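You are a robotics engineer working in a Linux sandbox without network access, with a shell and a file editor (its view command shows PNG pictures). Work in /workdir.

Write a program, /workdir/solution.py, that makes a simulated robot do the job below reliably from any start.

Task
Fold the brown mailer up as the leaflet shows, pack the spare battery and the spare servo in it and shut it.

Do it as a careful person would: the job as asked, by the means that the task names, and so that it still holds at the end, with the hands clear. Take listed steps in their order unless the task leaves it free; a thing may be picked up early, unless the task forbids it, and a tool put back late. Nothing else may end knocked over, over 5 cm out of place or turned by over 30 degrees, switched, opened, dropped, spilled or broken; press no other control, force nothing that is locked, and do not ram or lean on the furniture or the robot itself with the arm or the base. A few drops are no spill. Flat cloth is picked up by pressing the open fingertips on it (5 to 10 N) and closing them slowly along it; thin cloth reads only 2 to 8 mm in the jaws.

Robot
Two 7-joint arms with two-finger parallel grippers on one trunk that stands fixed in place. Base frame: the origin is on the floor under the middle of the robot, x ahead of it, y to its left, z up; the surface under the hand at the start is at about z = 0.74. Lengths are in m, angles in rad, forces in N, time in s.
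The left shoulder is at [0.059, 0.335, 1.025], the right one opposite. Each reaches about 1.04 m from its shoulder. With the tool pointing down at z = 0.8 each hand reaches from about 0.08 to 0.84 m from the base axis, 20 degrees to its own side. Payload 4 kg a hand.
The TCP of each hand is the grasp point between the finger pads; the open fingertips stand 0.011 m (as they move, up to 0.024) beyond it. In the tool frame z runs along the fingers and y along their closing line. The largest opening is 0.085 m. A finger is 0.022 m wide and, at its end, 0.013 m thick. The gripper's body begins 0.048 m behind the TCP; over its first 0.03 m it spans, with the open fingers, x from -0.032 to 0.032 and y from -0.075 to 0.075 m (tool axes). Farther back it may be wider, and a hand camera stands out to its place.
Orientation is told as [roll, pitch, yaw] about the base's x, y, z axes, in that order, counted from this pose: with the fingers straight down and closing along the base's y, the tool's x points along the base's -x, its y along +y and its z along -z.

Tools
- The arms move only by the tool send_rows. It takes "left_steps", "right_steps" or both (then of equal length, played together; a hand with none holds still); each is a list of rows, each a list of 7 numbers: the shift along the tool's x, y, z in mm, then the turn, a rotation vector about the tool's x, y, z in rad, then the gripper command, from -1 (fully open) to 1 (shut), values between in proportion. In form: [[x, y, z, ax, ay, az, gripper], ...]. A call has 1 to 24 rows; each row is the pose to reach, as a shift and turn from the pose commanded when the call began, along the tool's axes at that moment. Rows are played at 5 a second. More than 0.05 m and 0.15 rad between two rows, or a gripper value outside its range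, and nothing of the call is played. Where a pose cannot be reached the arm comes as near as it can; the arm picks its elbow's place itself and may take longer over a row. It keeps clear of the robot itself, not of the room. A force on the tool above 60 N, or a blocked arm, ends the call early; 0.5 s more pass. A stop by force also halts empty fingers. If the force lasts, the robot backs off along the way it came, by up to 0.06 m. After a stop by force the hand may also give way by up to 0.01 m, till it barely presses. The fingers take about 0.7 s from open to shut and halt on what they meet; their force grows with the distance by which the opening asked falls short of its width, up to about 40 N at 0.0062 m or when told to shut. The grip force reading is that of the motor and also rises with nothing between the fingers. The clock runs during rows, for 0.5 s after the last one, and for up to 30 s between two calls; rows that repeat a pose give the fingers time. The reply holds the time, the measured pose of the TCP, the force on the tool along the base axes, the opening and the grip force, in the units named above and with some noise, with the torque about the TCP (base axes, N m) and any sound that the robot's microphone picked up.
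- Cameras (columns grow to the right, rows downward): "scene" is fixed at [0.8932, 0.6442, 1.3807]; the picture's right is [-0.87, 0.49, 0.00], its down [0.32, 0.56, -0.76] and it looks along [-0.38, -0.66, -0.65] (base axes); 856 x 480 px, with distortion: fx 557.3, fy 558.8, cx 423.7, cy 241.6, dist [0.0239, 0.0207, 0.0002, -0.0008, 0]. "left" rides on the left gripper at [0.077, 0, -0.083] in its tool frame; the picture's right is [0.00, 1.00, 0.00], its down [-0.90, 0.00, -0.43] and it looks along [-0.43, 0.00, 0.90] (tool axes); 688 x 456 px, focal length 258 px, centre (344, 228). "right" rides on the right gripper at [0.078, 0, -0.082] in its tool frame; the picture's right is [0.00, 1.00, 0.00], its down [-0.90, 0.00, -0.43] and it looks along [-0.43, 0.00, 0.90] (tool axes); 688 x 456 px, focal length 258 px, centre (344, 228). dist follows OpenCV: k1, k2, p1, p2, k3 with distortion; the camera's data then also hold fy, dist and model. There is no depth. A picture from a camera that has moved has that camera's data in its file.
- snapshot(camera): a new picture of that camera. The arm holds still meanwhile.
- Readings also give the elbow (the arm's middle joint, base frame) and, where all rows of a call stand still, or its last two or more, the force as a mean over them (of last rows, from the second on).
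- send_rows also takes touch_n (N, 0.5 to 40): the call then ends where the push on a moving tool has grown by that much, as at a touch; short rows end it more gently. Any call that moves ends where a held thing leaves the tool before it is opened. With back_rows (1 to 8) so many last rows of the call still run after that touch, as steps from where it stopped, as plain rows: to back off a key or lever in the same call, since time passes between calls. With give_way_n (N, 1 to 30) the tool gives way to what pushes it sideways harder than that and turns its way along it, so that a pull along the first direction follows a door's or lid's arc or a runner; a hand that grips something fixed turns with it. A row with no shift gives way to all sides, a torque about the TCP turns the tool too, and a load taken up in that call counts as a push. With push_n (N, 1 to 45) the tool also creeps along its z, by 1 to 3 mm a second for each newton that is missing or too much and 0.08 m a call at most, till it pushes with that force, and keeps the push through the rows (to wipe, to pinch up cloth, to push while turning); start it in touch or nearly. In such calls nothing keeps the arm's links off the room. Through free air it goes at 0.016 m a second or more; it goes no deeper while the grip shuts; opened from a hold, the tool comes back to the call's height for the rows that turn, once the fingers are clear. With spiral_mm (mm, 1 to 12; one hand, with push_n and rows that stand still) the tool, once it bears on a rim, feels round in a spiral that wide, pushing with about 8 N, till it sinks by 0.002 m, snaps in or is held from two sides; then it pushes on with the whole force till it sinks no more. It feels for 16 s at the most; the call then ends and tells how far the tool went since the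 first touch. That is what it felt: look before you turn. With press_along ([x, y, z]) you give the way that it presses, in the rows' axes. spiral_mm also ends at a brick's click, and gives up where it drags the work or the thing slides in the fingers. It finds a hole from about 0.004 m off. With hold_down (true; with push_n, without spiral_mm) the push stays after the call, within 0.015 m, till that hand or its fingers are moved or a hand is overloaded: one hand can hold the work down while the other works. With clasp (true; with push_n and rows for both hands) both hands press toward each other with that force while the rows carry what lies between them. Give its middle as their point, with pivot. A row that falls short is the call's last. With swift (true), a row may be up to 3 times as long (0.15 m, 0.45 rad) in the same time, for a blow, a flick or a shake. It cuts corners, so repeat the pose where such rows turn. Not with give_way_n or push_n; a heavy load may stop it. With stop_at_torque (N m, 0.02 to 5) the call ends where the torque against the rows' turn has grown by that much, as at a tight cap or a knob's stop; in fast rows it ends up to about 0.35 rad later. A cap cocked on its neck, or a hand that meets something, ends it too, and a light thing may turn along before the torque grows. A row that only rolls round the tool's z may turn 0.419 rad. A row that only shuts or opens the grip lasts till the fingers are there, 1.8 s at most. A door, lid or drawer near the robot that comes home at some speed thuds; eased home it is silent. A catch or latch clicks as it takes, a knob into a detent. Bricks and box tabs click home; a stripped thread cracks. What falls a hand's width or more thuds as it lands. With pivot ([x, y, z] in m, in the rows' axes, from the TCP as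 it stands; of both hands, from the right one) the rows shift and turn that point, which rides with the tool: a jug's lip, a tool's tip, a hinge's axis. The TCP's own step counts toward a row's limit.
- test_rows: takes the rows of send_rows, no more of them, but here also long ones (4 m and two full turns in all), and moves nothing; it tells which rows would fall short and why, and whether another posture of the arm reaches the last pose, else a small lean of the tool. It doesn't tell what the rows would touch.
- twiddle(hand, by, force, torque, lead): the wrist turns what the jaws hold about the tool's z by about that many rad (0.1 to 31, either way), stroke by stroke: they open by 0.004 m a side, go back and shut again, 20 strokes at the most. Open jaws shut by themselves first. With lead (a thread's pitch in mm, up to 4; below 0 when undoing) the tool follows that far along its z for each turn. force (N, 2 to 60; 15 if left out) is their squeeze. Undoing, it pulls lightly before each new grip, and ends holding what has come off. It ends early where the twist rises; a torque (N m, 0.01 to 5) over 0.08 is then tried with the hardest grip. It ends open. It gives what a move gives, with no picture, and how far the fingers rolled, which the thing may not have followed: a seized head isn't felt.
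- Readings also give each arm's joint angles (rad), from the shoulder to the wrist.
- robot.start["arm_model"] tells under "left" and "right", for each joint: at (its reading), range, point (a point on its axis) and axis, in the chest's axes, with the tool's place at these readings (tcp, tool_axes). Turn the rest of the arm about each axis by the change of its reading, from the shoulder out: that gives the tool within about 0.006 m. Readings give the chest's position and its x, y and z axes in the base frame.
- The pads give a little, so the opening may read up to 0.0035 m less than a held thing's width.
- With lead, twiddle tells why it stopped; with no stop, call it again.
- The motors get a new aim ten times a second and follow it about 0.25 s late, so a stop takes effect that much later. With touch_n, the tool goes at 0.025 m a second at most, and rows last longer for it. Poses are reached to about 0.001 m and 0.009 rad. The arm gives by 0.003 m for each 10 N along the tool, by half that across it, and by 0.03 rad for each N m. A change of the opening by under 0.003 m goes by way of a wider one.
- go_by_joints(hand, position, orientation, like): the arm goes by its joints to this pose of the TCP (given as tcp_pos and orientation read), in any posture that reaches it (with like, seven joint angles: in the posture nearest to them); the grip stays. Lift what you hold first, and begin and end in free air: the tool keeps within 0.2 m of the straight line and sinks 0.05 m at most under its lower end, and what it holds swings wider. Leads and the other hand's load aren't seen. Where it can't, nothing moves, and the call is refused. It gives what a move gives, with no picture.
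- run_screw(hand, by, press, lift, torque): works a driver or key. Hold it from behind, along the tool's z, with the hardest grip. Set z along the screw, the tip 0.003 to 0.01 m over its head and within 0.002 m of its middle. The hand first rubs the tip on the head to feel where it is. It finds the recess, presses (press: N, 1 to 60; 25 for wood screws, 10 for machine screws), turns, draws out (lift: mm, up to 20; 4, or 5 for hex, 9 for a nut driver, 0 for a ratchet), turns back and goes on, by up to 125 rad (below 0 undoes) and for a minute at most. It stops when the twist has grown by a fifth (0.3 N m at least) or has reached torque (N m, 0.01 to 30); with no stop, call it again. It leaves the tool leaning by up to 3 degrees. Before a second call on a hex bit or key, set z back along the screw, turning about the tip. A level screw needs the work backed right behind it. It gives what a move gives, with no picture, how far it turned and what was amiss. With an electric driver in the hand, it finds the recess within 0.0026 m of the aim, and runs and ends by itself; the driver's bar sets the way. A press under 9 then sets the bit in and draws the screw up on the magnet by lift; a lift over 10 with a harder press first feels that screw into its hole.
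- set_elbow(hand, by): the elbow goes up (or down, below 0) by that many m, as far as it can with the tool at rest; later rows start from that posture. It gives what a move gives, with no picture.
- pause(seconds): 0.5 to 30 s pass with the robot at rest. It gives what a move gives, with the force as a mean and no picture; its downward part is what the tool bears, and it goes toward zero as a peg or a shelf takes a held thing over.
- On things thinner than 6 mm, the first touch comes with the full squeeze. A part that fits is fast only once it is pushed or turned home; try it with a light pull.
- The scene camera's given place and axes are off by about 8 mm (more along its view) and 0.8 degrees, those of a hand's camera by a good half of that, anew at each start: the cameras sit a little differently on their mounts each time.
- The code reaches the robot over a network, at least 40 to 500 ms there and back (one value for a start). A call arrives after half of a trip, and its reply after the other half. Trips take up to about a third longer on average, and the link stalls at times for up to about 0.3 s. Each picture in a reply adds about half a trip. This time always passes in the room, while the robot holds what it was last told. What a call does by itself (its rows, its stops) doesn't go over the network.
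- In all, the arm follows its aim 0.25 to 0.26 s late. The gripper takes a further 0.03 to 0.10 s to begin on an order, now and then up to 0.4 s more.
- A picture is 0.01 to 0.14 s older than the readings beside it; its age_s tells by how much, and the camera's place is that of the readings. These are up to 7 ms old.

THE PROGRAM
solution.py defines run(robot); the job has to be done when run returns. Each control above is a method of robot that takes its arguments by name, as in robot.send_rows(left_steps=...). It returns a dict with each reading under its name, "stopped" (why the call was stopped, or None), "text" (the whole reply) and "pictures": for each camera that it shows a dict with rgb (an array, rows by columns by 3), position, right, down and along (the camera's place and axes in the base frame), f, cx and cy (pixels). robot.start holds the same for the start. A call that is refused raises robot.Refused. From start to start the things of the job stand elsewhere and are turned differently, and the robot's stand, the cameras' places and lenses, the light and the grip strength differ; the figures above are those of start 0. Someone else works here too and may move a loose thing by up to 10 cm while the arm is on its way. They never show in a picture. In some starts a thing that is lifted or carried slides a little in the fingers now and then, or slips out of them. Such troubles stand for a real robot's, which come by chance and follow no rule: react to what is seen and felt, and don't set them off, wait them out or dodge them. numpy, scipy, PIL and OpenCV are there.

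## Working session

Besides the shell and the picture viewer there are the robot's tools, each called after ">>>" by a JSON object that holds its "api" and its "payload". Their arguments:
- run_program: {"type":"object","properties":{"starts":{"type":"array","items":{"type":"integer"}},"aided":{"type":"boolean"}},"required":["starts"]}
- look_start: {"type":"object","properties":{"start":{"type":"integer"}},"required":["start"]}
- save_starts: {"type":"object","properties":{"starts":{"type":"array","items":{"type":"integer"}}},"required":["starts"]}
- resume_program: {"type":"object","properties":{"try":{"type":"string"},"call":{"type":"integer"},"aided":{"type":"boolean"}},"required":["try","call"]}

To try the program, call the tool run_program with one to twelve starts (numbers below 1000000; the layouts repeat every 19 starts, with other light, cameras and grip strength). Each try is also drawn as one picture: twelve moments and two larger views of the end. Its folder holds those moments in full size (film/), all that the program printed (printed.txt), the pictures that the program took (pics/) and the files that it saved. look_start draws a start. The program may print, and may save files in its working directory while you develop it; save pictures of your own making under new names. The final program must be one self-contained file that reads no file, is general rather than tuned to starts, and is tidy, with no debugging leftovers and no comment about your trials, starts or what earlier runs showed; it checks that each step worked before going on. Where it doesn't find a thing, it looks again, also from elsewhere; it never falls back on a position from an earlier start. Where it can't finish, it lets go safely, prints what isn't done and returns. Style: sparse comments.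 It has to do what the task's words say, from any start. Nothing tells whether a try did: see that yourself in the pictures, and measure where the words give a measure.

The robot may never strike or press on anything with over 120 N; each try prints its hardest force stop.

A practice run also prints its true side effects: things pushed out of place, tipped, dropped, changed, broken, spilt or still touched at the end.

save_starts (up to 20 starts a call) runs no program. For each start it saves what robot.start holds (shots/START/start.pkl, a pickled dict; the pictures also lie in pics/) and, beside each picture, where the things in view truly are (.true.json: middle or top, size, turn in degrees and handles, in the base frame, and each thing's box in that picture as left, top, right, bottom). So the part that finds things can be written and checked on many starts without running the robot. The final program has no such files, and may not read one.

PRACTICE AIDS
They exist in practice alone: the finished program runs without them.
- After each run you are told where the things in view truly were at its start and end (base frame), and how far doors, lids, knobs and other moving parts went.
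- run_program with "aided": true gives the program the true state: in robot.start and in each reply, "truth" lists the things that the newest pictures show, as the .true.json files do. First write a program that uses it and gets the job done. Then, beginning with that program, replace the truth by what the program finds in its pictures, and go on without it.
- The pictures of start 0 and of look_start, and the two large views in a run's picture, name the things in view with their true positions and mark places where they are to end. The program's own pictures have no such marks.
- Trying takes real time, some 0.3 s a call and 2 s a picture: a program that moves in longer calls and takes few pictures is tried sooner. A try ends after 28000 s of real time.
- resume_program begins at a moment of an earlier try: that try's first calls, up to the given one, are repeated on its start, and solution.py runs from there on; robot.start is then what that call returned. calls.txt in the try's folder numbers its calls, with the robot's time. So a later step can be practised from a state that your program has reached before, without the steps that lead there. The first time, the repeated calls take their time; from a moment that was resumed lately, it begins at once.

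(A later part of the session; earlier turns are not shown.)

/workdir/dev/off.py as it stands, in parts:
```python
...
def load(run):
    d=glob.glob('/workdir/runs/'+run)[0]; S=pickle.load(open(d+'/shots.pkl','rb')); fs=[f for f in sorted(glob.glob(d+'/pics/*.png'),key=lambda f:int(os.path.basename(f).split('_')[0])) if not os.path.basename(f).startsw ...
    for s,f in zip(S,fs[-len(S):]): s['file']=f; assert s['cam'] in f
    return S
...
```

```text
truly, parts that move: brown mailer tuck flap turns from 90 (shut) to 0 (open) degrees: -0 at the start, -33.4 to 105.2 on the way, 88.4 at the end; brown mailer lid turns from 90 (shut) to 0 (open) degrees: -0 at the start, -4.2 to 91.5 on the way, 91.1 at the end; brown mailer left lid wing turns from 90 (shut) to 0 (open) degrees: 0 at the start, 0 to 162.5 on the way, 95.5 at the end; brown mailer right lid wing turns from 90 (shut) to 0 (open) degrees: 0 at the start, 0 to 162.7 on the way, 95.8 at the end; brown mailer back wall turns from 90 (shut) to 0 (open) degrees: -0 at the start, -0.1 to 133.9 on the way, 91.3 at the end; brown mailer right inner wall turns from 90 (shut) to 0 (open) degrees: -0 at the start, -0.1 to 111.5 on the way, 85.5 at the end; brown mailer right front ear turns from 90 (shut) to 0 (open) degrees: -0 at the start, -19.6 to 165.7 on the way, 89.4 at the end; brown mailer right wall top turns from 90 (shut) to 0 (open) degrees: -0 at the start, -0.1 to 97.9 on the way, 93.7 at the end
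The mailer is folded, packed and shut.

start 580: the program ran to its end; ended at 938 s after 425 calls; force stops 0; side effects: none; picture: runs/082_start580/film.png
truly, at the start (base frame, m): brown mailer middle [0.308, 0.11, 0.741], turned -86.0 degrees; spare battery middle [0.344, -0.134, 0.748], turned 128.0 degrees; brown mailer inside top [0.312, 0.11, 0.743], turned -86.0 degrees; spare servo middle [0.422, -0.116, 0.749], turned 81.0 degrees; brown mailer left lid wing middle [0.447, 0.205, 0.741], turned to 0.0 degrees (shut 90.0, open 0.0); red plug middle [0.584, -0.353, 0.746], turned 0.0 degrees; brown mailer left back ear middle [0.373, 0.209, 0.741], turned to 0.0 degrees (shut 90.0, open 0.0); brown mailer tuck flap middle [0.52, 0.124, 0.741], turned to -0.0 degrees (shut 90.0, open 0.0); yellow plug middle [0.643, -0.351, 0.746], turned 0.0 degrees; brown mailer lid middle [0.452, 0.119, 0.741], turned to -0.0 degrees (shut 90.0, open 0.0); brown mailer back wall middle [0.381, 0.115, 0.741], turned to -0.0 degrees (shut 90.0, open 0.0); brown mailer left wall top middle [0.299, 0.245, 0.741], turned to -0.0 degrees (shut 90.0, open 0.0); brown mailer left outer wall middle [0.301, 0.215, 0.741], turned to -0.0 degrees (shut 90.0, open 0.0); brown mailer left inner wall middle [0.298, 0.274, 0.741], turned to -0.0 degrees (shut 90.0, open 0.0); blue plug middle [0.703, -0.351, 0.746], turned 0.0 degrees; brown mailer right inner wall middle [0.318, -0.053, 0.741], turned to -0.0 degrees (shut 90.0, open 0.0)
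truly, at the end (base frame, m): brown mailer middle [0.463, 0.012, 0.741], turned -89.0 degrees; brown mailer left wall top middle [0.462, 0.087, 0.794], turned to 94.0 degrees (shut 90.0, open 0.0); brown mailer right wall top middle [0.465, -0.063, 0.794], turned to 94.0 degrees (shut 90.0, open 0.0); brown mailer left outer wall middle [0.462, 0.09, 0.768], turned to 89.5 degrees (shut 90.0, open 0.0); brown mailer right outer wall middle [0.465, -0.067, 0.768], turned to 89.5 degrees (shut 90.0, open 0.0); brown mailer left lid wing middle [0.463, 0.076, 0.774], turned to 98.0 degrees (shut 90.0, open 0.0); brown mailer right lid wing middle [0.466, -0.054, 0.774], turned to 92.5 degrees (shut 90.0, open 0.0); brown mailer left inner wall middle [0.462, 0.083, 0.768], turned to 85.2 degrees (shut 90.0, open 0.0); brown mailer right inner wall middle [0.465, -0.06, 0.768], turned to 85.2 degrees (shut 90.0, open 0.0); brown mailer lid middle [0.464, 0.012, 0.793], turned to 91.0 degrees (shut 90.0, open 0.0); brown mailer front wall middle [0.416, 0.011, 0.768], turned to 89.0 degrees (shut 90.0, open 0.0); brown mailer back wall middle [0.509, 0.013, 0.768], turned to 91.4 degrees (shut 90.0, open 0.0); red plug middle [0.584, -0.353, 0.746], turned 0.0 degrees; yellow plug middle [0.643, -0.351, 0.746], turned 0.0 degrees; mailer leaflet middle [0.759, 0.074, 0.873], turned -84.0 degrees; blue plug middle [0.703, -0.351, 0.746], turned 0.0 degrees
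truly, parts that move: brown mailer left lid wing turns from 90 (shut) to 0 (open) degrees: 0 at the start, 0 to 166.2 on the way, 98 at the end; brown mailer left back ear turns from 90 (shut) to 0 (open) degrees: 0 at the start, -0.1 to 161.9 on the way, 89.4 at the end; brown mailer tuck flap turns from 90 (shut) to 0 (open) degrees: -0 at the start, -33.3 to 101.5 on the way, 88.5 at the end; brown mailer lid turns from 90 (shut) to 0 (open) degrees: -0 at the start, -3 to 91.5 on the way, 91 at the end; brown mailer back wall turns from 90 (shut) to 0 (open) degrees: -0 at the start, -0 to 133 on the way, 91.4 at the end; brown mailer left wall top turns from 90 (shut) to 0 (open) degrees: -0 at the start, -0 to 94.8 on the way, 94 at the end; brown mailer left outer wall turns from 90 (shut) to 0 (open) degrees: -0 at the start, -0.2 to 90.8 on the way, 89.5 at the end; brown mailer left inner wall turns from 90 (shut) to 0 (open) degrees: -0 at the start, -0 to 111.1 on the way, 85.2 at the end
raising the front wall: the battery slipped out
The mailer is folded, packed and shut.

start 581: the program ran to its end; ended at 869 s after 416 calls; force stops 0; side effects: none; picture: runs/082_start581/film.png
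truly, at the start (base frame, m): brown mailer middle [0.448, 0.18, 0.741], turned -113.0 degrees; spare battery middle [0.478, -0.064, 0.748], turned -105.0 degrees; brown mailer inside top [0.451, 0.179, 0.743], turned -113.0 degrees; spare servo middle [0.477, -0.156, 0.749], turned 72.0 degrees; brown mailer left outer wall middle [0.489, 0.277, 0.741], turned to -0.0 degrees (shut 90.0, open 0.0); brown mailer left wall top middle [0.501, 0.304, 0.741], turned to -0.0 degrees (shut 90.0, open 0.0); brown mailer left front ear middle [0.419, 0.295, 0.741], turned to -0.0 degrees (shut 90.0, open 0.0); brown mailer left inner wall middle [0.512, 0.331, 0.741], turned to -0.0 degrees (shut 90.0, open 0.0); brown mailer left back ear middle [0.551, 0.239, 0.741], turned to 0.0 degrees (shut 90.0, open 0.0); brown mailer front wall middle [0.381, 0.209, 0.741], turned to 0.0 degrees (shut 90.0, open 0.0); brown mailer back wall middle [0.515, 0.151, 0.741], turned to -0.0 degrees (shut 90.0, open 0.0); brown mailer right lid wing middle [0.547, 0.044, 0.741], turned to 0.0 degrees (shut 90.0, open 0.0); brown mailer left lid wing middle [0.614, 0.203, 0.741], turned to 0.0 degrees (shut 90.0, open 0.0); brown mailer right back ear middle [0.476, 0.065, 0.741], turned to 0.0 degrees (shut 90.0, open 0.0); brown mailer right inner wall middle [0.384, 0.029, 0.741], turned to -0.0 degrees (shut 90.0, open 0.0); brown mailer lid middle [0.581, 0.124, 0.741], turned to -0.0 degrees (shut 90.0, open 0.0)
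truly, at the end (base frame, m): brown mailer middle [0.461, 0.023, 0.741], turned -89.0 degrees; brown mailer left wall top middle [0.459, 0.098, 0.794], turned to 94.0 degrees (shut 90.0, open 0.0); brown mailer right wall top middle [0.463, -0.052, 0.794], turned to 93.4 degrees (shut 90.0, open 0.0); brown mailer left outer wall middle [0.459, 0.101, 0.768], turned to 89.5 degrees (shut 90.0, open 0.0); brown mailer left lid wing middle [0.46, 0.088, 0.774], turned to 96.5 degrees (shut 90.0, open 0.0); brown mailer left inner wall middle [0.459, 0.094, 0.768], turned to 85.2 degrees (shut 90.0, open 0.0); brown mailer right outer wall middle [0.463, -0.056, 0.768], turned to 89.5 degrees (shut 90.0, open 0.0); brown mailer right lid wing middle [0.463, -0.043, 0.774], turned to 94.4 degrees (shut 90.0, open 0.0); brown mailer right inner wall middle [0.462, -0.049, 0.768], turned to 85.8 degrees (shut 90.0, open 0.0); brown mailer lid middle [0.461, 0.023, 0.793], turned to 90.8 degrees (shut 90.0, open 0.0); brown mailer front wall middle [0.414, 0.022, 0.768], turned to 89.0 degrees (shut 90.0, open 0.0); brown mailer back wall middle [0.506, 0.024, 0.768], turned to 91.4 degrees (shut 90.0, open 0.0); red plug middle [0.684, -0.353, 0.746], turned 0.0 degrees; push-on knob middle [0.378, 0.567, 0.748], turned -94.0 degrees; plug-in relay middle [0.448, 0.568, 0.755], turned -97.0 degrees
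truly, parts that move: brown mailer left outer wall turns from 90 (shut) to 0 (open) degrees: -0 at the start, -0 to 90.7 on the way, 89.5 at the end; brown mailer left wall top turns from 90 (shut) to 0 (open) degrees: -0 at the start, -0 to 94.4 on the way, 94 at the end; brown mailer left front ear turns from 90 (shut) to 0 (open) degrees: -0 at the start, -23.6 to 164.9 on the way, 89.4 at the end; brown mailer left inner wall turns from 90 (shut) to 0 (open) degrees: -0 at the start, -0 to 111.3 on the way, 85.2 at the end; brown mailer left back ear turns from 90 (shut) to 0 (open) degrees: 0 at the start, -0.2 to 158.4 on the way, 89.4 at the end; brown mailer front wall turns from 90 (shut) to 0 (open) degrees: 0 at the start, 0 to 144.7 on the way, 89 at the end; brown mailer back wall turns from 90 (shut) to 0 (open) degrees: -0 at the start, -0.1 to 134.3 on the way, 91.4 at the end; brown mailer right lid wing turns from 90 (shut) to 0 (open) degrees: 0 at the start, 0 to 162.6 on the way, 94.4 at the end
The mailer is folded, packed and shut.

start 582: the program ran to its end; ended at 1030 s after 426 calls; force stops 0; side effects: none; picture: runs/082_start582/film.png
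truly, at the start (base frame, m): brown mailer middle [0.492, 0.153, 0.741], turned -64.0 degrees; spare battery middle [0.541, -0.124, 0.748], turned -129.0 degrees; brown mailer inside top [0.496, 0.155, 0.743], turned -64.0 degrees; spare servo middle [0.386, -0.077, 0.749], turned -43.0 degrees; brown mailer left back ear middle [0.514, 0.27, 0.741], turned to 0.0 degrees (shut 90.0, open 0.0); brown mailer left outer wall middle [0.445, 0.247, 0.741], turned to -0.0 degrees (shut 90.0, open 0.0); brown mailer left wall top middle [0.432, 0.274, 0.741], turned to -0.0 degrees (shut 90.0, open 0.0); brown mailer left inner wall middle [0.419, 0.3, 0.741], turned to -0.0 degrees (shut 90.0, open 0.0); brown mailer back wall middle [0.557, 0.186, 0.741], turned to -0.0 degrees (shut 90.0, open 0.0); brown mailer left front ear middle [0.386, 0.206, 0.741], turned to -0.0 degrees (shut 90.0, open 0.0); brown mailer left lid wing middle [0.583, 0.295, 0.741], turned to 0.0 degrees (shut 90.0, open 0.0); brown mailer right front ear middle [0.47, 0.037, 0.741], turned to -0.0 degrees (shut 90.0, open 0.0); brown mailer front wall middle [0.427, 0.121, 0.741], turned to 0.0 degrees (shut 90.0, open 0.0); brown mailer lid middle [0.621, 0.218, 0.741], turned to -0.0 degrees (shut 90.0, open 0.0); brown mailer right inner wall middle [0.565, 0.007, 0.741], turned to -0.0 degrees (shut 90.0, open 0.0); brown mailer right wall top middle [0.552, 0.033, 0.741], turned to -0.0 degrees (shut 90.0, open 0.0)
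truly, at the end (base frame, m): brown mailer middle [0.468, 0.02, 0.741], turned -86.0 degrees; brown mailer left wall top middle [0.463, 0.095, 0.794], turned to 93.8 degrees (shut 90.0, open 0.0); brown mailer right wall top middle [0.474, -0.055, 0.794], turned to 93.7 degrees (shut 90.0, open 0.0); brown mailer right outer wall middle [0.474, -0.058, 0.768], turned to 89.5 degrees (shut 90.0, open 0.0); brown mailer left outer wall middle [0.462, 0.099, 0.768], turned to 89.5 degrees (shut 90.0, open 0.0); brown mailer right lid wing middle [0.474, -0.045, 0.774], turned to 95.3 degrees (shut 90.0, open 0.0); brown mailer left lid wing middle [0.464, 0.085, 0.774], turned to 96.5 degrees (shut 90.0, open 0.0); brown mailer right inner wall middle [0.474, -0.051, 0.768], turned to 85.5 degrees (shut 90.0, open 0.0); brown mailer left inner wall middle [0.463, 0.092, 0.768], turned to 85.4 degrees (shut 90.0, open 0.0); brown mailer lid middle [0.469, 0.02, 0.793], turned to 91.0 degrees (shut 90.0, open 0.0); brown mailer front wall middle [0.421, 0.017, 0.768], turned to 89.1 degrees (shut 90.0, open 0.0); brown mailer back wall middle [0.514, 0.024, 0.768], turned to 91.4 degrees (shut 90.0, open 0.0); red plug middle [0.684, -0.353, 0.746], turned 0.0 degrees; push-on knob middle [0.378, 0.567, 0.748], turned -94.0 degrees; plug-in relay middle [0.448, 0.568, 0.755], turned -97.0 degrees; yellow plug middle [0.743, -0.351, 0.746], turned 0.0 degrees
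truly, parts that move: brown mailer left back ear turns from 90 (shut) to 0 (open) degrees: 0 at the start, -0.4 to 159.8 on the way, 89.4 at the end; brown mailer left outer wall turns from 90 (shut) to 0 (open) degrees: -0 at the start, -0.2 to 90.7 on the way, 89.5 at the end; brown mailer left wall top turns from 90 (shut) to 0 (open) degrees: -0 at the start, -0 to 94.1 on the way, 93.8 at the end; brown mailer left inner wall turns from 90 (shut) to 0 (open) degrees: -0 at the start, -0 to 111.9 on the way, 85.4 at the end; brown mailer back wall turns from 90 (shut) to 0 (open) degrees: -0 at the start, -0.1 to 133.6 on the way, 91.4 at the end; brown mailer left front ear turns from 90 (shut) to 0 (open) degrees: -0 at the start, -18.6 to 165.4 on the way, 89.5 at the end; brown mailer left lid wing turns from 90 (shut) to 0 (open) degrees: 0 at the start, 0 to 163.3 on the way, 96.5 at the end; brown mailer right front ear turns from 90 (shut) to 0 (open) degrees: -0 at the start, -18.6 to 164.8 on the way, 89.4 at the end
raising the front wall: the servo was not gripped
The mailer is folded, packed and shut.

start 583: the program ran to its end; ended at 897 s after 415 calls; force stops 0; side effects: none; picture: runs/082_start583/film.png
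truly, at the start (base frame, m): brown mailer middle [0.354, 0.158, 0.741], turned -79.0 degrees; spare battery middle [0.413, -0.128, 0.748], turned 61.0 degrees; brown mailer inside top [0.358, 0.159, 0.743], turned -79.0 degrees; spare servo middle [0.312, -0.147, 0.749], turned -131.0 degrees; mailer leaflet middle [0.708, 0.226, 0.873], turned -77.0 degrees; brown mailer left lid wing middle [0.481, 0.269, 0.741], turned to 0.0 degrees (shut 90.0, open 0.0); brown mailer lid middle [0.496, 0.185, 0.741], turned to -0.0 degrees (shut 90.0, open 0.0); brown mailer tuck flap middle [0.563, 0.197, 0.741], turned to -0.0 degrees (shut 90.0, open 0.0); brown mailer left back ear middle [0.407, 0.264, 0.741], turned to 0.0 degrees (shut 90.0, open 0.0); brown mailer back wall middle [0.426, 0.172, 0.741], turned to -0.0 degrees (shut 90.0, open 0.0); brown mailer right lid wing middle [0.512, 0.1, 0.741], turned to 0.0 degrees (shut 90.0, open 0.0); brown mailer right inner wall middle [0.384, -0.003, 0.741], turned to -0.0 degrees (shut 90.0, open 0.0); brown mailer left outer wall middle [0.335, 0.261, 0.741], turned to -0.0 degrees (shut 90.0, open 0.0); brown mailer right back ear middle [0.442, 0.078, 0.741], turned to 0.0 degrees (shut 90.0, open 0.0); brown mailer right wall top middle [0.379, 0.026, 0.741], turned to -0.0 degrees (shut 90.0, open 0.0); brown mailer left wall top middle [0.33, 0.291, 0.741], turned to -0.0 degrees (shut 90.0, open 0.0)
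truly, at the end (base frame, m): brown mailer middle [0.453, 0.021, 0.741], turned -90.0 degrees; brown mailer left wall top middle [0.453, 0.096, 0.794], turned to 94.0 degrees (shut 90.0, open 0.0); brown mailer right wall top middle [0.453, -0.054, 0.794], turned to 94.0 degrees (shut 90.0, open 0.0); brown mailer left outer wall middle [0.453, 0.1, 0.768], turned to 89.5 degrees (shut 90.0, open 0.0); brown mailer left lid wing middle [0.454, 0.086, 0.774], turned to 96.6 degrees (shut 90.0, open 0.0); brown mailer left inner wall middle [0.453, 0.093, 0.768], turned to 85.2 degrees (shut 90.0, open 0.0); brown mailer right outer wall middle [0.453, -0.057, 0.768], turned to 89.5 degrees (shut 90.0, open 0.0); brown mailer right lid wing middle [0.454, -0.044, 0.774], turned to 95.0 degrees (shut 90.0, open 0.0); brown mailer right inner wall middle [0.453, -0.05, 0.768], turned to 85.2 degrees (shut 90.0, open 0.0); brown mailer lid middle [0.454, 0.021, 0.793], turned to 91.0 degrees (shut 90.0, open 0.0); brown mailer front wall middle [0.406, 0.021, 0.768], turned to 89.0 degrees (shut 90.0, open 0.0); brown mailer back wall middle [0.499, 0.021, 0.768], turned to 91.4 degrees (shut 90.0, open 0.0); mailer leaflet middle [0.708, 0.226, 0.873], turned -77.0 degrees; red plug middle [0.584, -0.353, 0.746], turned 0.0 degrees; yellow plug middle [0.643, -0.351, 0.746], turned 0.0 degrees; plug-in relay middle [0.348, 0.568, 0.755], turned -97.0 degrees
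truly, parts that move: brown mailer left lid wing turns from 90 (shut) to 0 (open) degrees: 0 at the start, 0 to 164 on the way, 96.6 at the end; brown mailer lid turns from 90 (shut) to 0 (open) degrees: -0 at the start, -4.5 to 91.5 on the way, 91 at the end; brown mailer tuck flap turns from 90 (shut) to 0 (open) degrees: -0 at the start, -33.1 to 103.9 on the way, 88.5 at the end; brown mailer left back ear turns from 90 (shut) to 0 (open) degrees: 0 at the start, -0.1 to 159.8 on the way, 89.4 at the end; brown mailer back wall turns from 90 (shut) to 0 (open) degrees: -0 at the start, -0.1 to 133.6 on the way, 91.4 at the end; brown mailer right lid wing turns from 90 (shut) to 0 (open) degrees: 0 at the start, 0 to 161 on the way, 95 at the end; brown mailer right inner wall turns from 90 (shut) to 0 (open) degrees: -0 at the start, -0 to 109.3 on the way, 85.2 at the end; brown mailer left outer wall turns from 90 (shut) to 0 (open) degrees: -0 at the start, -0.2 to 90.7 on the way, 89.5 at the end
The mailer is folded, packed and shut.

start 584: the program ran to its end; ended at 824 s after 396 calls; force stops 0; side effects: none; picture: runs/082_start584/film.png
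truly, at the start (base frame, m): brown mailer middle [0.351, 0.024, 0.741], turned -106.0 degrees; spare battery middle [0.369, -0.174, 0.748], turned -65.0 degrees; brown mailer inside top [0.355, 0.023, 0.743], turned -106.0 degrees; spare servo middle [0.526, -0.267, 0.749], turned 147.0 degrees; brown mailer left back ear middle [0.446, 0.095, 0.741], turned to 0.0 degrees (shut 90.0, open 0.0); brown mailer left lid wing middle [0.514, 0.066, 0.741], turned to 0.0 degrees (shut 90.0, open 0.0); brown mailer back wall middle [0.422, 0.004, 0.741], turned to -0.0 degrees (shut 90.0, open 0.0); brown mailer left outer wall middle [0.381, 0.125, 0.741], turned to -0.0 degrees (shut 90.0, open 0.0); brown mailer left wall top middle [0.389, 0.154, 0.741], turned to -0.0 degrees (shut 90.0, open 0.0); brown mailer lid middle [0.49, -0.016, 0.741], turned to -0.0 degrees (shut 90.0, open 0.0); brown mailer left inner wall middle [0.397, 0.181, 0.741], turned to -0.0 degrees (shut 90.0, open 0.0); brown mailer left front ear middle [0.309, 0.135, 0.741], turned to -0.0 degrees (shut 90.0, open 0.0); brown mailer tuck flap middle [0.555, -0.035, 0.741], turned to -0.0 degrees (shut 90.0, open 0.0); brown mailer right lid wing middle [0.466, -0.099, 0.741], turned to 0.0 degrees (shut 90.0, open 0.0); brown mailer front wall middle [0.282, 0.044, 0.741], turned to 0.0 degrees (shut 90.0, open 0.0); brown mailer right back ear middle [0.394, -0.087, 0.741], turned to 0.0 degrees (shut 90.0, open 0.0)
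truly, at the end (base frame, m): brown mailer left wall top middle [0.462, 0.096, 0.794], turned to 94.0 degrees (shut 90.0, open 0.0); brown mailer right wall top middle [0.462, -0.055, 0.794], turned to 93.8 degrees (shut 90.0, open 0.0); brown mailer left outer wall middle [0.462, 0.099, 0.768], turned to 89.5 degrees (shut 90.0, open 0.0); brown mailer left lid wing middle [0.463, 0.085, 0.774], turned to 95.7 degrees (shut 90.0, open 0.0); brown mailer right outer wall middle [0.462, -0.058, 0.768], turned to 89.5 degrees (shut 90.0, open 0.0); brown mailer left inner wall middle [0.462, 0.092, 0.768], turned to 85.2 degrees (shut 90.0, open 0.0); brown mailer right lid wing middle [0.463, -0.045, 0.774], turned to 94.9 degrees (shut 90.0, open 0.0); brown mailer right inner wall middle [0.462, -0.051, 0.768], turned to 85.4 degrees (shut 90.0, open 0.0); brown mailer lid middle [0.462, 0.02, 0.793], turned to 90.6 degrees (shut 90.0, open 0.0); brown mailer tuck flap middle [0.418, 0.02, 0.768], turned to 89.0 degrees (shut 90.0, open 0.0); brown mailer front wall middle [0.415, 0.02, 0.768], turned to 89.0 degrees (shut 90.0, open 0.0); brown mailer back wall middle [0.508, 0.02, 0.768], turned to 91.4 degrees (shut 90.0, open 0.0); plug-in relay middle [0.398, 0.518, 0.755], turned -97.0 degrees; push-on knob middle [0.328, 0.517, 0.748], turned -94.0 degrees; mailer leaflet middle [0.737, 0.073, 0.873], turned -89.0 degrees; red plug middle [0.634, -0.403, 0.746], turned 0.0 degrees
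truly, parts that move: brown mailer left back ear turns from 90 (shut) to 0 (open) degrees: 0 at the start, 0 to 158.3 on the way, 89.4 at the end; brown mailer left lid wing turns from 90 (shut) to 0 (open) degrees: 0 at the start, 0 to 162.6 on the way, 95.7 at the end; brown mailer back wall turns from 90 (shut) to 0 (open) degrees: -0 at the start, -0 to 133.1 on the way, 91.4 at the end; brown mailer left outer wall turns from 90 (shut) to 0 (open) degrees: -0 at the start, -0.2 to 90.7 on the way, 89.5 at the end; brown mailer left wall top turns from 90 (shut) to 0 (open) degrees: -0 at the start, -0 to 94.9 on the way, 94 at the end; brown mailer lid turns from 90 (shut) to 0 (open) degrees: -0 at the start, -4 to 91.5 on the way, 90.6 at the end; brown mailer left inner wall turns from 90 (shut) to 0 (open) degrees: -0 at the start, -0 to 110.3 on the way, 85.2 at the end; brown mailer left front ear turns from 90 (shut) to 0 (open) degrees: -0 at the start, -21.9 to 165.6 on the way, 89.4 at the end
The mailer is folded, packed and shut.

start 585: the program ran to its end; ended at 899 s after 425 calls; force stops 0; side effects: none; picture: runs/082_start585/film.png
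truly, at the start (base frame, m): brown mailer middle [0.383, 0.183, 0.741], turned -82.0 degrees; spare battery middle [0.327, -0.045, 0.748], turned 50.0 degrees; brown mailer inside top [0.387, 0.184, 0.743], turned -82.0 degrees; spare servo middle [0.488, -0.01, 0.749], turned -177.0 degrees; brown mailer left back ear middle [0.441, 0.287, 0.741], turned to 0.0 degrees (shut 90.0, open 0.0); brown mailer left lid wing middle [0.515, 0.288, 0.741], turned to 0.0 degrees (shut 90.0, open 0.0); brown mailer left wall top middle [0.365, 0.317, 0.741], turned to -0.0 degrees (shut 90.0, open 0.0); brown mailer left outer wall middle [0.369, 0.287, 0.741], turned to -0.0 degrees (shut 90.0, open 0.0); brown mailer left inner wall middle [0.361, 0.345, 0.741], turned to -0.0 degrees (shut 90.0, open 0.0); brown mailer right inner wall middle [0.405, 0.021, 0.741], turned to -0.0 degrees (shut 90.0, open 0.0); brown mailer back wall middle [0.455, 0.193, 0.741], turned to -0.0 degrees (shut 90.0, open 0.0); brown mailer right wall top middle [0.401, 0.049, 0.741], turned to -0.0 degrees (shut 90.0, open 0.0); brown mailer lid middle [0.526, 0.202, 0.741], turned to -0.0 degrees (shut 90.0, open 0.0); brown mailer left front ear middle [0.299, 0.267, 0.741], turned to -0.0 degrees (shut 90.0, open 0.0); brown mailer right outer wall middle [0.397, 0.079, 0.741], turned to -0.0 degrees (shut 90.0, open 0.0); brown mailer right front ear middle [0.325, 0.079, 0.741], turned to -0.0 degrees (shut 90.0, open 0.0)
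truly, at the end (base frame, m): brown mailer middle [0.457, 0.019, 0.741], turned -88.0 degrees; brown mailer left wall top middle [0.455, 0.094, 0.794], turned to 94.0 degrees (shut 90.0, open 0.0); brown mailer right wall top middle [0.459, -0.056, 0.794], turned to 93.8 degrees (shut 90.0, open 0.0); brown mailer left outer wall middle [0.455, 0.097, 0.768], turned to 89.5 degrees (shut 90.0, open 0.0); brown mailer right outer wall middle [0.459, -0.06, 0.768], turned to 89.5 degrees (shut 90.0, open 0.0); brown mailer left lid wing middle [0.456, 0.084, 0.774], turned to 95.3 degrees (shut 90.0, open 0.0); brown mailer left inner wall middle [0.455, 0.09, 0.768], turned to 85.2 degrees (shut 90.0, open 0.0); brown mailer right lid wing middle [0.46, -0.046, 0.774], turned to 96.4 degrees (shut 90.0, open 0.0); brown mailer right inner wall middle [0.459, -0.052, 0.768], turned to 85.4 degrees (shut 90.0, open 0.0); brown mailer lid middle [0.457, 0.019, 0.793], turned to 91.0 degrees (shut 90.0, open 0.0); brown mailer front wall middle [0.41, 0.018, 0.768], turned to 89.0 degrees (shut 90.0, open 0.0); brown mailer tuck flap middle [0.413, 0.018, 0.768], turned to 88.5 degrees (shut 90.0, open 0.0); brown mailer back wall middle [0.503, 0.02, 0.768], turned to 91.4 degrees (shut 90.0, open 0.0); red plug middle [0.634, -0.303, 0.746], turned 0.0 degrees; mailer leaflet middle [0.75, 0.223, 0.873], turned -98.0 degrees; yellow plug middle [0.693, -0.301, 0.746], turned 0.0 degrees
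truly, parts that move: brown mailer left back ear turns from 90 (shut) to 0 (open) degrees: 0 at the start, 0 to 157.9 on the way, 89.4 at the end; brown mailer left lid wing turns from 90 (shut) to 0 (open) degrees: 0 at the start, 0 to 162.4 on the way, 95.3 at the end; brown mailer left wall top turns from 90 (shut) to 0 (open) degrees: -0 at the start, -0 to 94.3 on the way, 94 at the end; brown mailer left outer wall turns from 90 (shut) to 0 (open) degrees: -0 at the start, -0.2 to 90.7 on the way, 89.5 at the end; brown mailer left inner wall turns from 90 (shut) to 0 (open) degrees: -0 at the start, -0 to 109.6 on the way, 85.2 at the end; brown mailer right inner wall turns from 90 (shut) to 0 (open) degrees: -0 at the start, -0 to 109.8 on the way, 85.4 at the end; brown mailer back wall turns from 90 (shut) to 0 (open) degrees: -0 at the start, -0.1 to 133.8 on the way, 91.4 at the end; brown mailer right wall top turns from 90 (shut) to 0 (open) degrees: -0 at the start, -0.4 to 98.1 on the way, 93.8 at the end
The mailer is folded, packed and shut.

start 586: the program ran to its end; ended at 963 s after 415 calls; force stops 0; side effects: none; picture: runs/082_start586/film.png
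truly, at the start (base frame, m): brown mailer middle [0.46, 0.121, 0.741], turned -97.0 degrees; spare battery middle [0.61, -0.096, 0.748], turned -108.0 degrees; brown mailer inside top [0.464, 0.121, 0.743], turned -97.0 degrees; spare servo middle [0.468, -0.167, 0.749], turned -28.0 degrees; brown mailer left wall top middle [0.477, 0.255, 0.741], turned to -0.0 degrees (shut 90.0, open 0.0); brown mailer left outer wall middle [0.473, 0.226, 0.741], turned to -0.0 degrees (shut 90.0, open 0.0); brown mailer left inner wall middle [0.481, 0.284, 0.741], turned to -0.0 degrees (shut 90.0, open 0.0); brown mailer left back ear middle [0.543, 0.206, 0.741], turned to 0.0 degrees (shut 90.0, open 0.0); brown mailer left front ear middle [0.401, 0.225, 0.741], turned to -0.0 degrees (shut 90.0, open 0.0); brown mailer left lid wing middle [0.614, 0.188, 0.741], turned to 0.0 degrees (shut 90.0, open 0.0); brown mailer back wall middle [0.532, 0.112, 0.741], turned to -0.0 degrees (shut 90.0, open 0.0); brown mailer front wall middle [0.388, 0.131, 0.741], turned to 0.0 degrees (shut 90.0, open 0.0); brown mailer right inner wall middle [0.438, -0.041, 0.741], turned to -0.0 degrees (shut 90.0, open 0.0); brown mailer lid middle [0.603, 0.103, 0.741], turned to -0.0 degrees (shut 90.0, open 0.0); brown mailer right wall top middle [0.442, -0.012, 0.741], turned to -0.0 degrees (shut 90.0, open 0.0); red plug middle [0.684, -0.353, 0.746], turned 0.0 degrees
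truly, at the end (base frame, m): brown mailer right wall top middle [0.46, -0.059, 0.794], turned to 93.8 degrees (shut 90.0, open 0.0); brown mailer left wall top middle [0.454, 0.091, 0.794], turned to 94.0 degrees (shut 90.0, open 0.0); brown mailer right outer wall middle [0.461, -0.063, 0.768], turned to 89.5 degrees (shut 90.0, open 0.0); brown mailer left outer wall middle [0.453, 0.094, 0.768], turned to 89.5 degrees (shut 90.0, open 0.0); brown mailer right lid wing middle [0.461, -0.049, 0.774], turned to 95.7 degrees (shut 90.0, open 0.0); brown mailer left lid wing middle [0.455, 0.081, 0.774], turned to 95.7 degrees (shut 90.0, open 0.0); brown mailer right inner wall middle [0.46, -0.056, 0.768], turned to 85.4 degrees (shut 90.0, open 0.0); brown mailer left inner wall middle [0.454, 0.087, 0.768], turned to 85.2 degrees (shut 90.0, open 0.0); brown mailer lid middle [0.457, 0.016, 0.793], turned to 91.0 degrees (shut 90.0, open 0.0); brown mailer front wall middle [0.41, 0.014, 0.768], turned to 89.0 degrees (shut 90.0, open 0.0); brown mailer back wall middle [0.503, 0.018, 0.768], turned to 91.4 degrees (shut 90.0, open 0.0); red plug middle [0.684, -0.353, 0.746], turned 0.0 degrees; push-on knob middle [0.378, 0.567, 0.748], turned -94.0 degrees; plug-in relay middle [0.448, 0.568, 0.755], turned -97.0 degrees; mailer leaflet middle [0.792, 0.117, 0.873], turned -93.0 degrees
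truly, parts that move: brown mailer left wall top turns from 90 (shut) to 0 (open) degrees: -0 at the start, -0 to 94.7 on the way, 94 at the end; brown mailer left outer wall turns from 90 (shut) to 0 (open) degrees: -0 at the start, -0.2 to 90.7 on the way, 89.5 at the end; brown mailer left inner wall turns from 90 (shut) to 0 (open) degrees: -0 at the start, -0 to 111.3 on the way, 85.2 at the end; brown mailer left back ear turns from 90 (shut) to 0 (open) degrees: 0 at the start, 0 to 159.3 on the way, 89.5 at the end; brown mailer left front ear turns from 90 (shut) to 0 (open) degrees: -0 at the start, -23.4 to 164.9 on the way, 89.7 at the end; brown mailer left lid wing turns from 90 (shut) to 0 (open) degrees: 0 at the start, 0 to 162.3 on the way, 95.7 at the end; brown mailer back wall turns from 90 (shut) to 0 (open) degrees: -0 at the start, -0 to 134.1 on the way, 91.4 at the end; brown mailer front wall turns from 90 (shut) to 0 (open) degrees: 0 at the start, 0 to 144.6 on the way, 89 at the end
The mailer is folded, packed and shut.
```

```bash
cd /workdir && python tmp/cs.py '082_*' && cp solution.py tmp/final_082.py
sed -n 376,392p runs/081_start416/calls.txt | cut -c1-200; ls runs/081_start416/pics | sed -n '/^3[7-9]/p' | tr '\n' ' '; echo; python tmp/tr.py 082_start582 | head -14; ls runs/082_start582/pics | head -30 | tr '\n' ' '
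```

```text
376 825.2 s send_rows
377 831.3 s send_rows
378 834.2 s send_rows
379 834.3 s snapshot
380 834.6 s snapshot
381 837.6 s send_rows
382 843.5 s send_rows
383 845.9 s send_rows
384 846.0 s snapshot
385 846.3 s snapshot
386 849.5 s send_rows
387 851.8 s send_rows
388 851.9 s snapshot
389 852.3 s snapshot
390 858.7 s send_rows
391 862.3 s pause
392 866.0 s send_rows
375_right.json 375_right.png 379_right.json 379_right.png 380_left.json 380_left.png 382_right.json 382_right.png 391_right.json 391_right.png 392_left.json 392_left.png 394_right.json 394_right.png 395_left.json 395_left.png 398_right.json 398_right.png 
000_right.png [ 372. -100. 1157.]  bat (535,-128)
002_right.png [ 352. -120. 1176.]  bat (535,-128)
007_right.png [ 586. -107. 1124.]  bat (544,-121)
011_right.png [ 541.  -22. 1022.]  servo (394,-76)
018_right.png [ 543. -102. 1022.]  bat (545,-124) servo (396,-77)
023_right.png [ 598.  -48. 1113.]  bat (544,-120) servo (397,-71)
027_right.png [537. -88. 963.]  bat (536,-123) servo (388,-75)
042_right.png [ 599.  -49. 1114.]  bat (598,-141) servo (397,-71)
046_right.png [383. -42. 961.]  bat (586,-142) servo (381,-76)
058_right.png [ 597.  -49. 1113.]  bat (599,-141)
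061_right.png [ 596.  -51. 1114.]  bat (598,-140)
065_right.png [471. -18. 964.]  bat (592,-136) servo (474,-46)
080_right.png [ 594.  -50. 1114.]  bat (598,-141) servo (554,-202)
090_right.png [471. -39. 938.]  bat (588,-141) servo (542,-198)
000_left.json 000_left.png 000_right.json 000_right.png 000_scene.json 000_scene.png 002_right.json 002_right.png 003_left.json 003_left.png 007_right.json 007_right.png 008_left.json 008_left.png 011_right.json 011_right.png 012_left.json 012_left.png 018_right.json 018_right.png 019_left.json 019_left.png 023_right.json 023_right.png 024_left.json 024_left.png 027_right.json 027_right.png 042_right.json 042_right.png 
```

View /workdir/tmp/a.png

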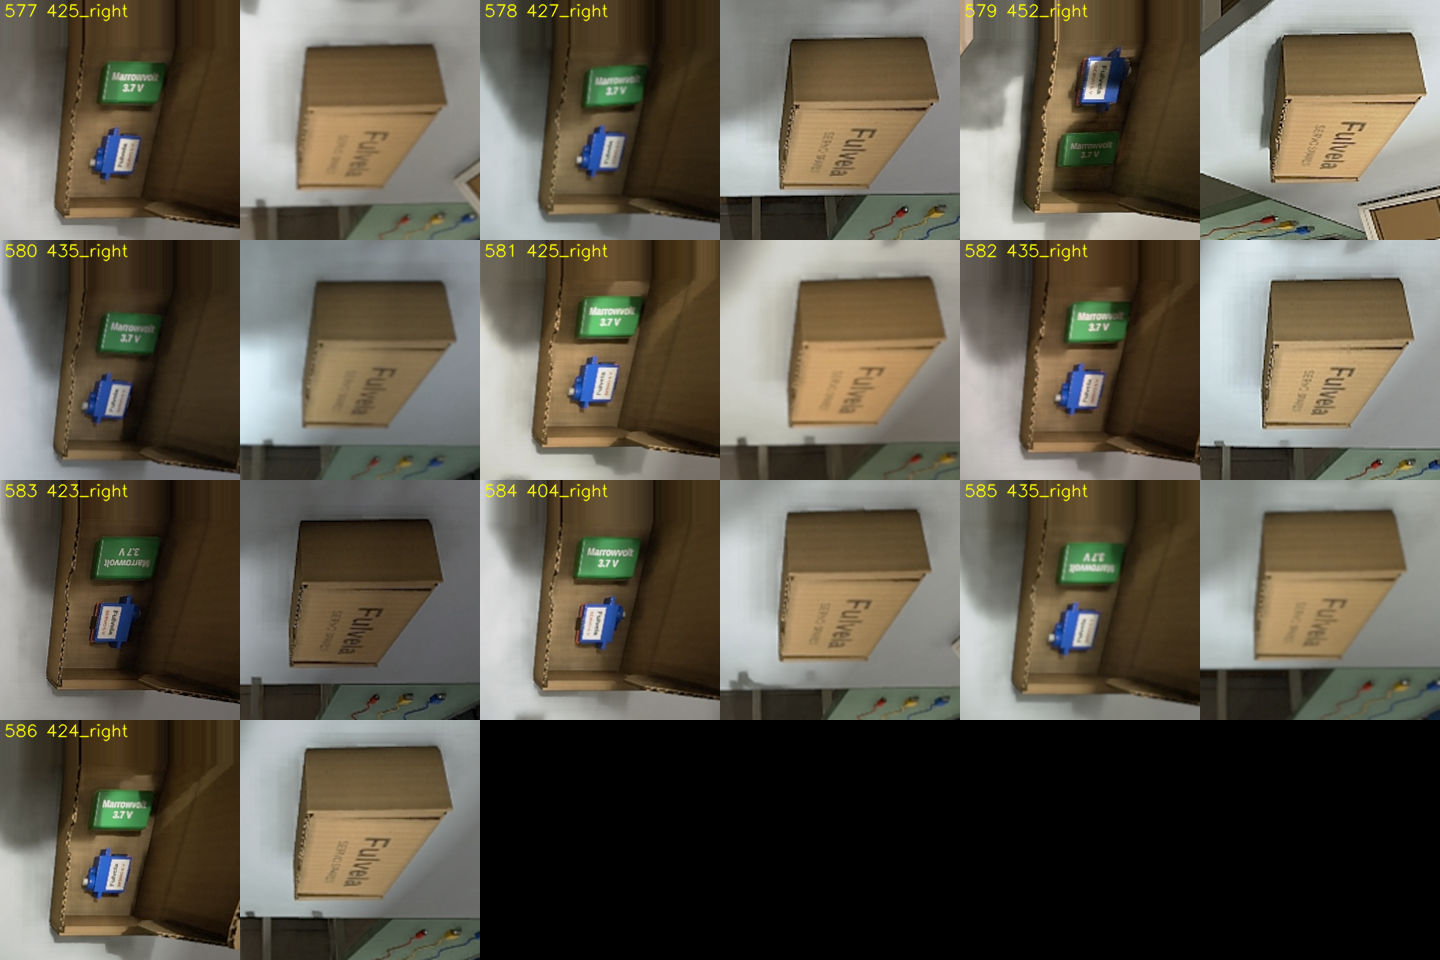

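```bash
cd /workdir && python - <<'E'
import cv2,numpy as np,json
d='runs/081_start416/pics/'
T=[]
for n in ('379_right','382_right','391_right','394_right','398_right'):
    im=cv2.imread(d+n+'.png'); j=json.load(open(d+n+'.json'))
    xs,ys=np.arange(760,440,-1.),np.arange(60,-260,-1.)
    G=np.stack(np.meshgrid(xs,ys,[755.],indexing='ij'),-1)[:,:,0]/1000
    R=np.array([j[k] for k in('right','down','along')]); q=(G-np.array(j['position']))@R.T
    z=np.maximum(q[...,2],.01); u,v=(j['cx']+j['f']*q[...,0]/z).astype('f4'),(j['cy']+j['f']*q[...,1]/z).astype('f4')
    t=cv2.remap(im,u,v,cv2.INTER_LINEAR); cv2.putText(t,n,(4,16),0,.55,(0,255,255),1,cv2.LINE_AA)
    cv2.drawMarker(t,(60+106,760-615),(0,0,255),0,14)
    T.append(t)
cv2.imwrite('tmp/b.png',np.hstack(T))
E
sed -n 360,376p runs/081_start416/calls.txt
```

```text
360 778.4 s send_rows
361 780.8 s send_rows
362 787.2 s send_rows
363 791.1 s send_rows
364 791.2 s snapshot
365 797.4 s send_rows
366 798.6 s send_rows
367 798.8 s snapshot
368 799.1 s snapshot
369 803.0 s send_rows
370 805.2 s send_rows
371 805.4 s snapshot
372 805.6 s snapshot
373 811.4 s send_rows
374 814.9 s send_rows
375 821.6 s pause
376 825.2 s send_rows
```

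View /workdir/tmp/b.png

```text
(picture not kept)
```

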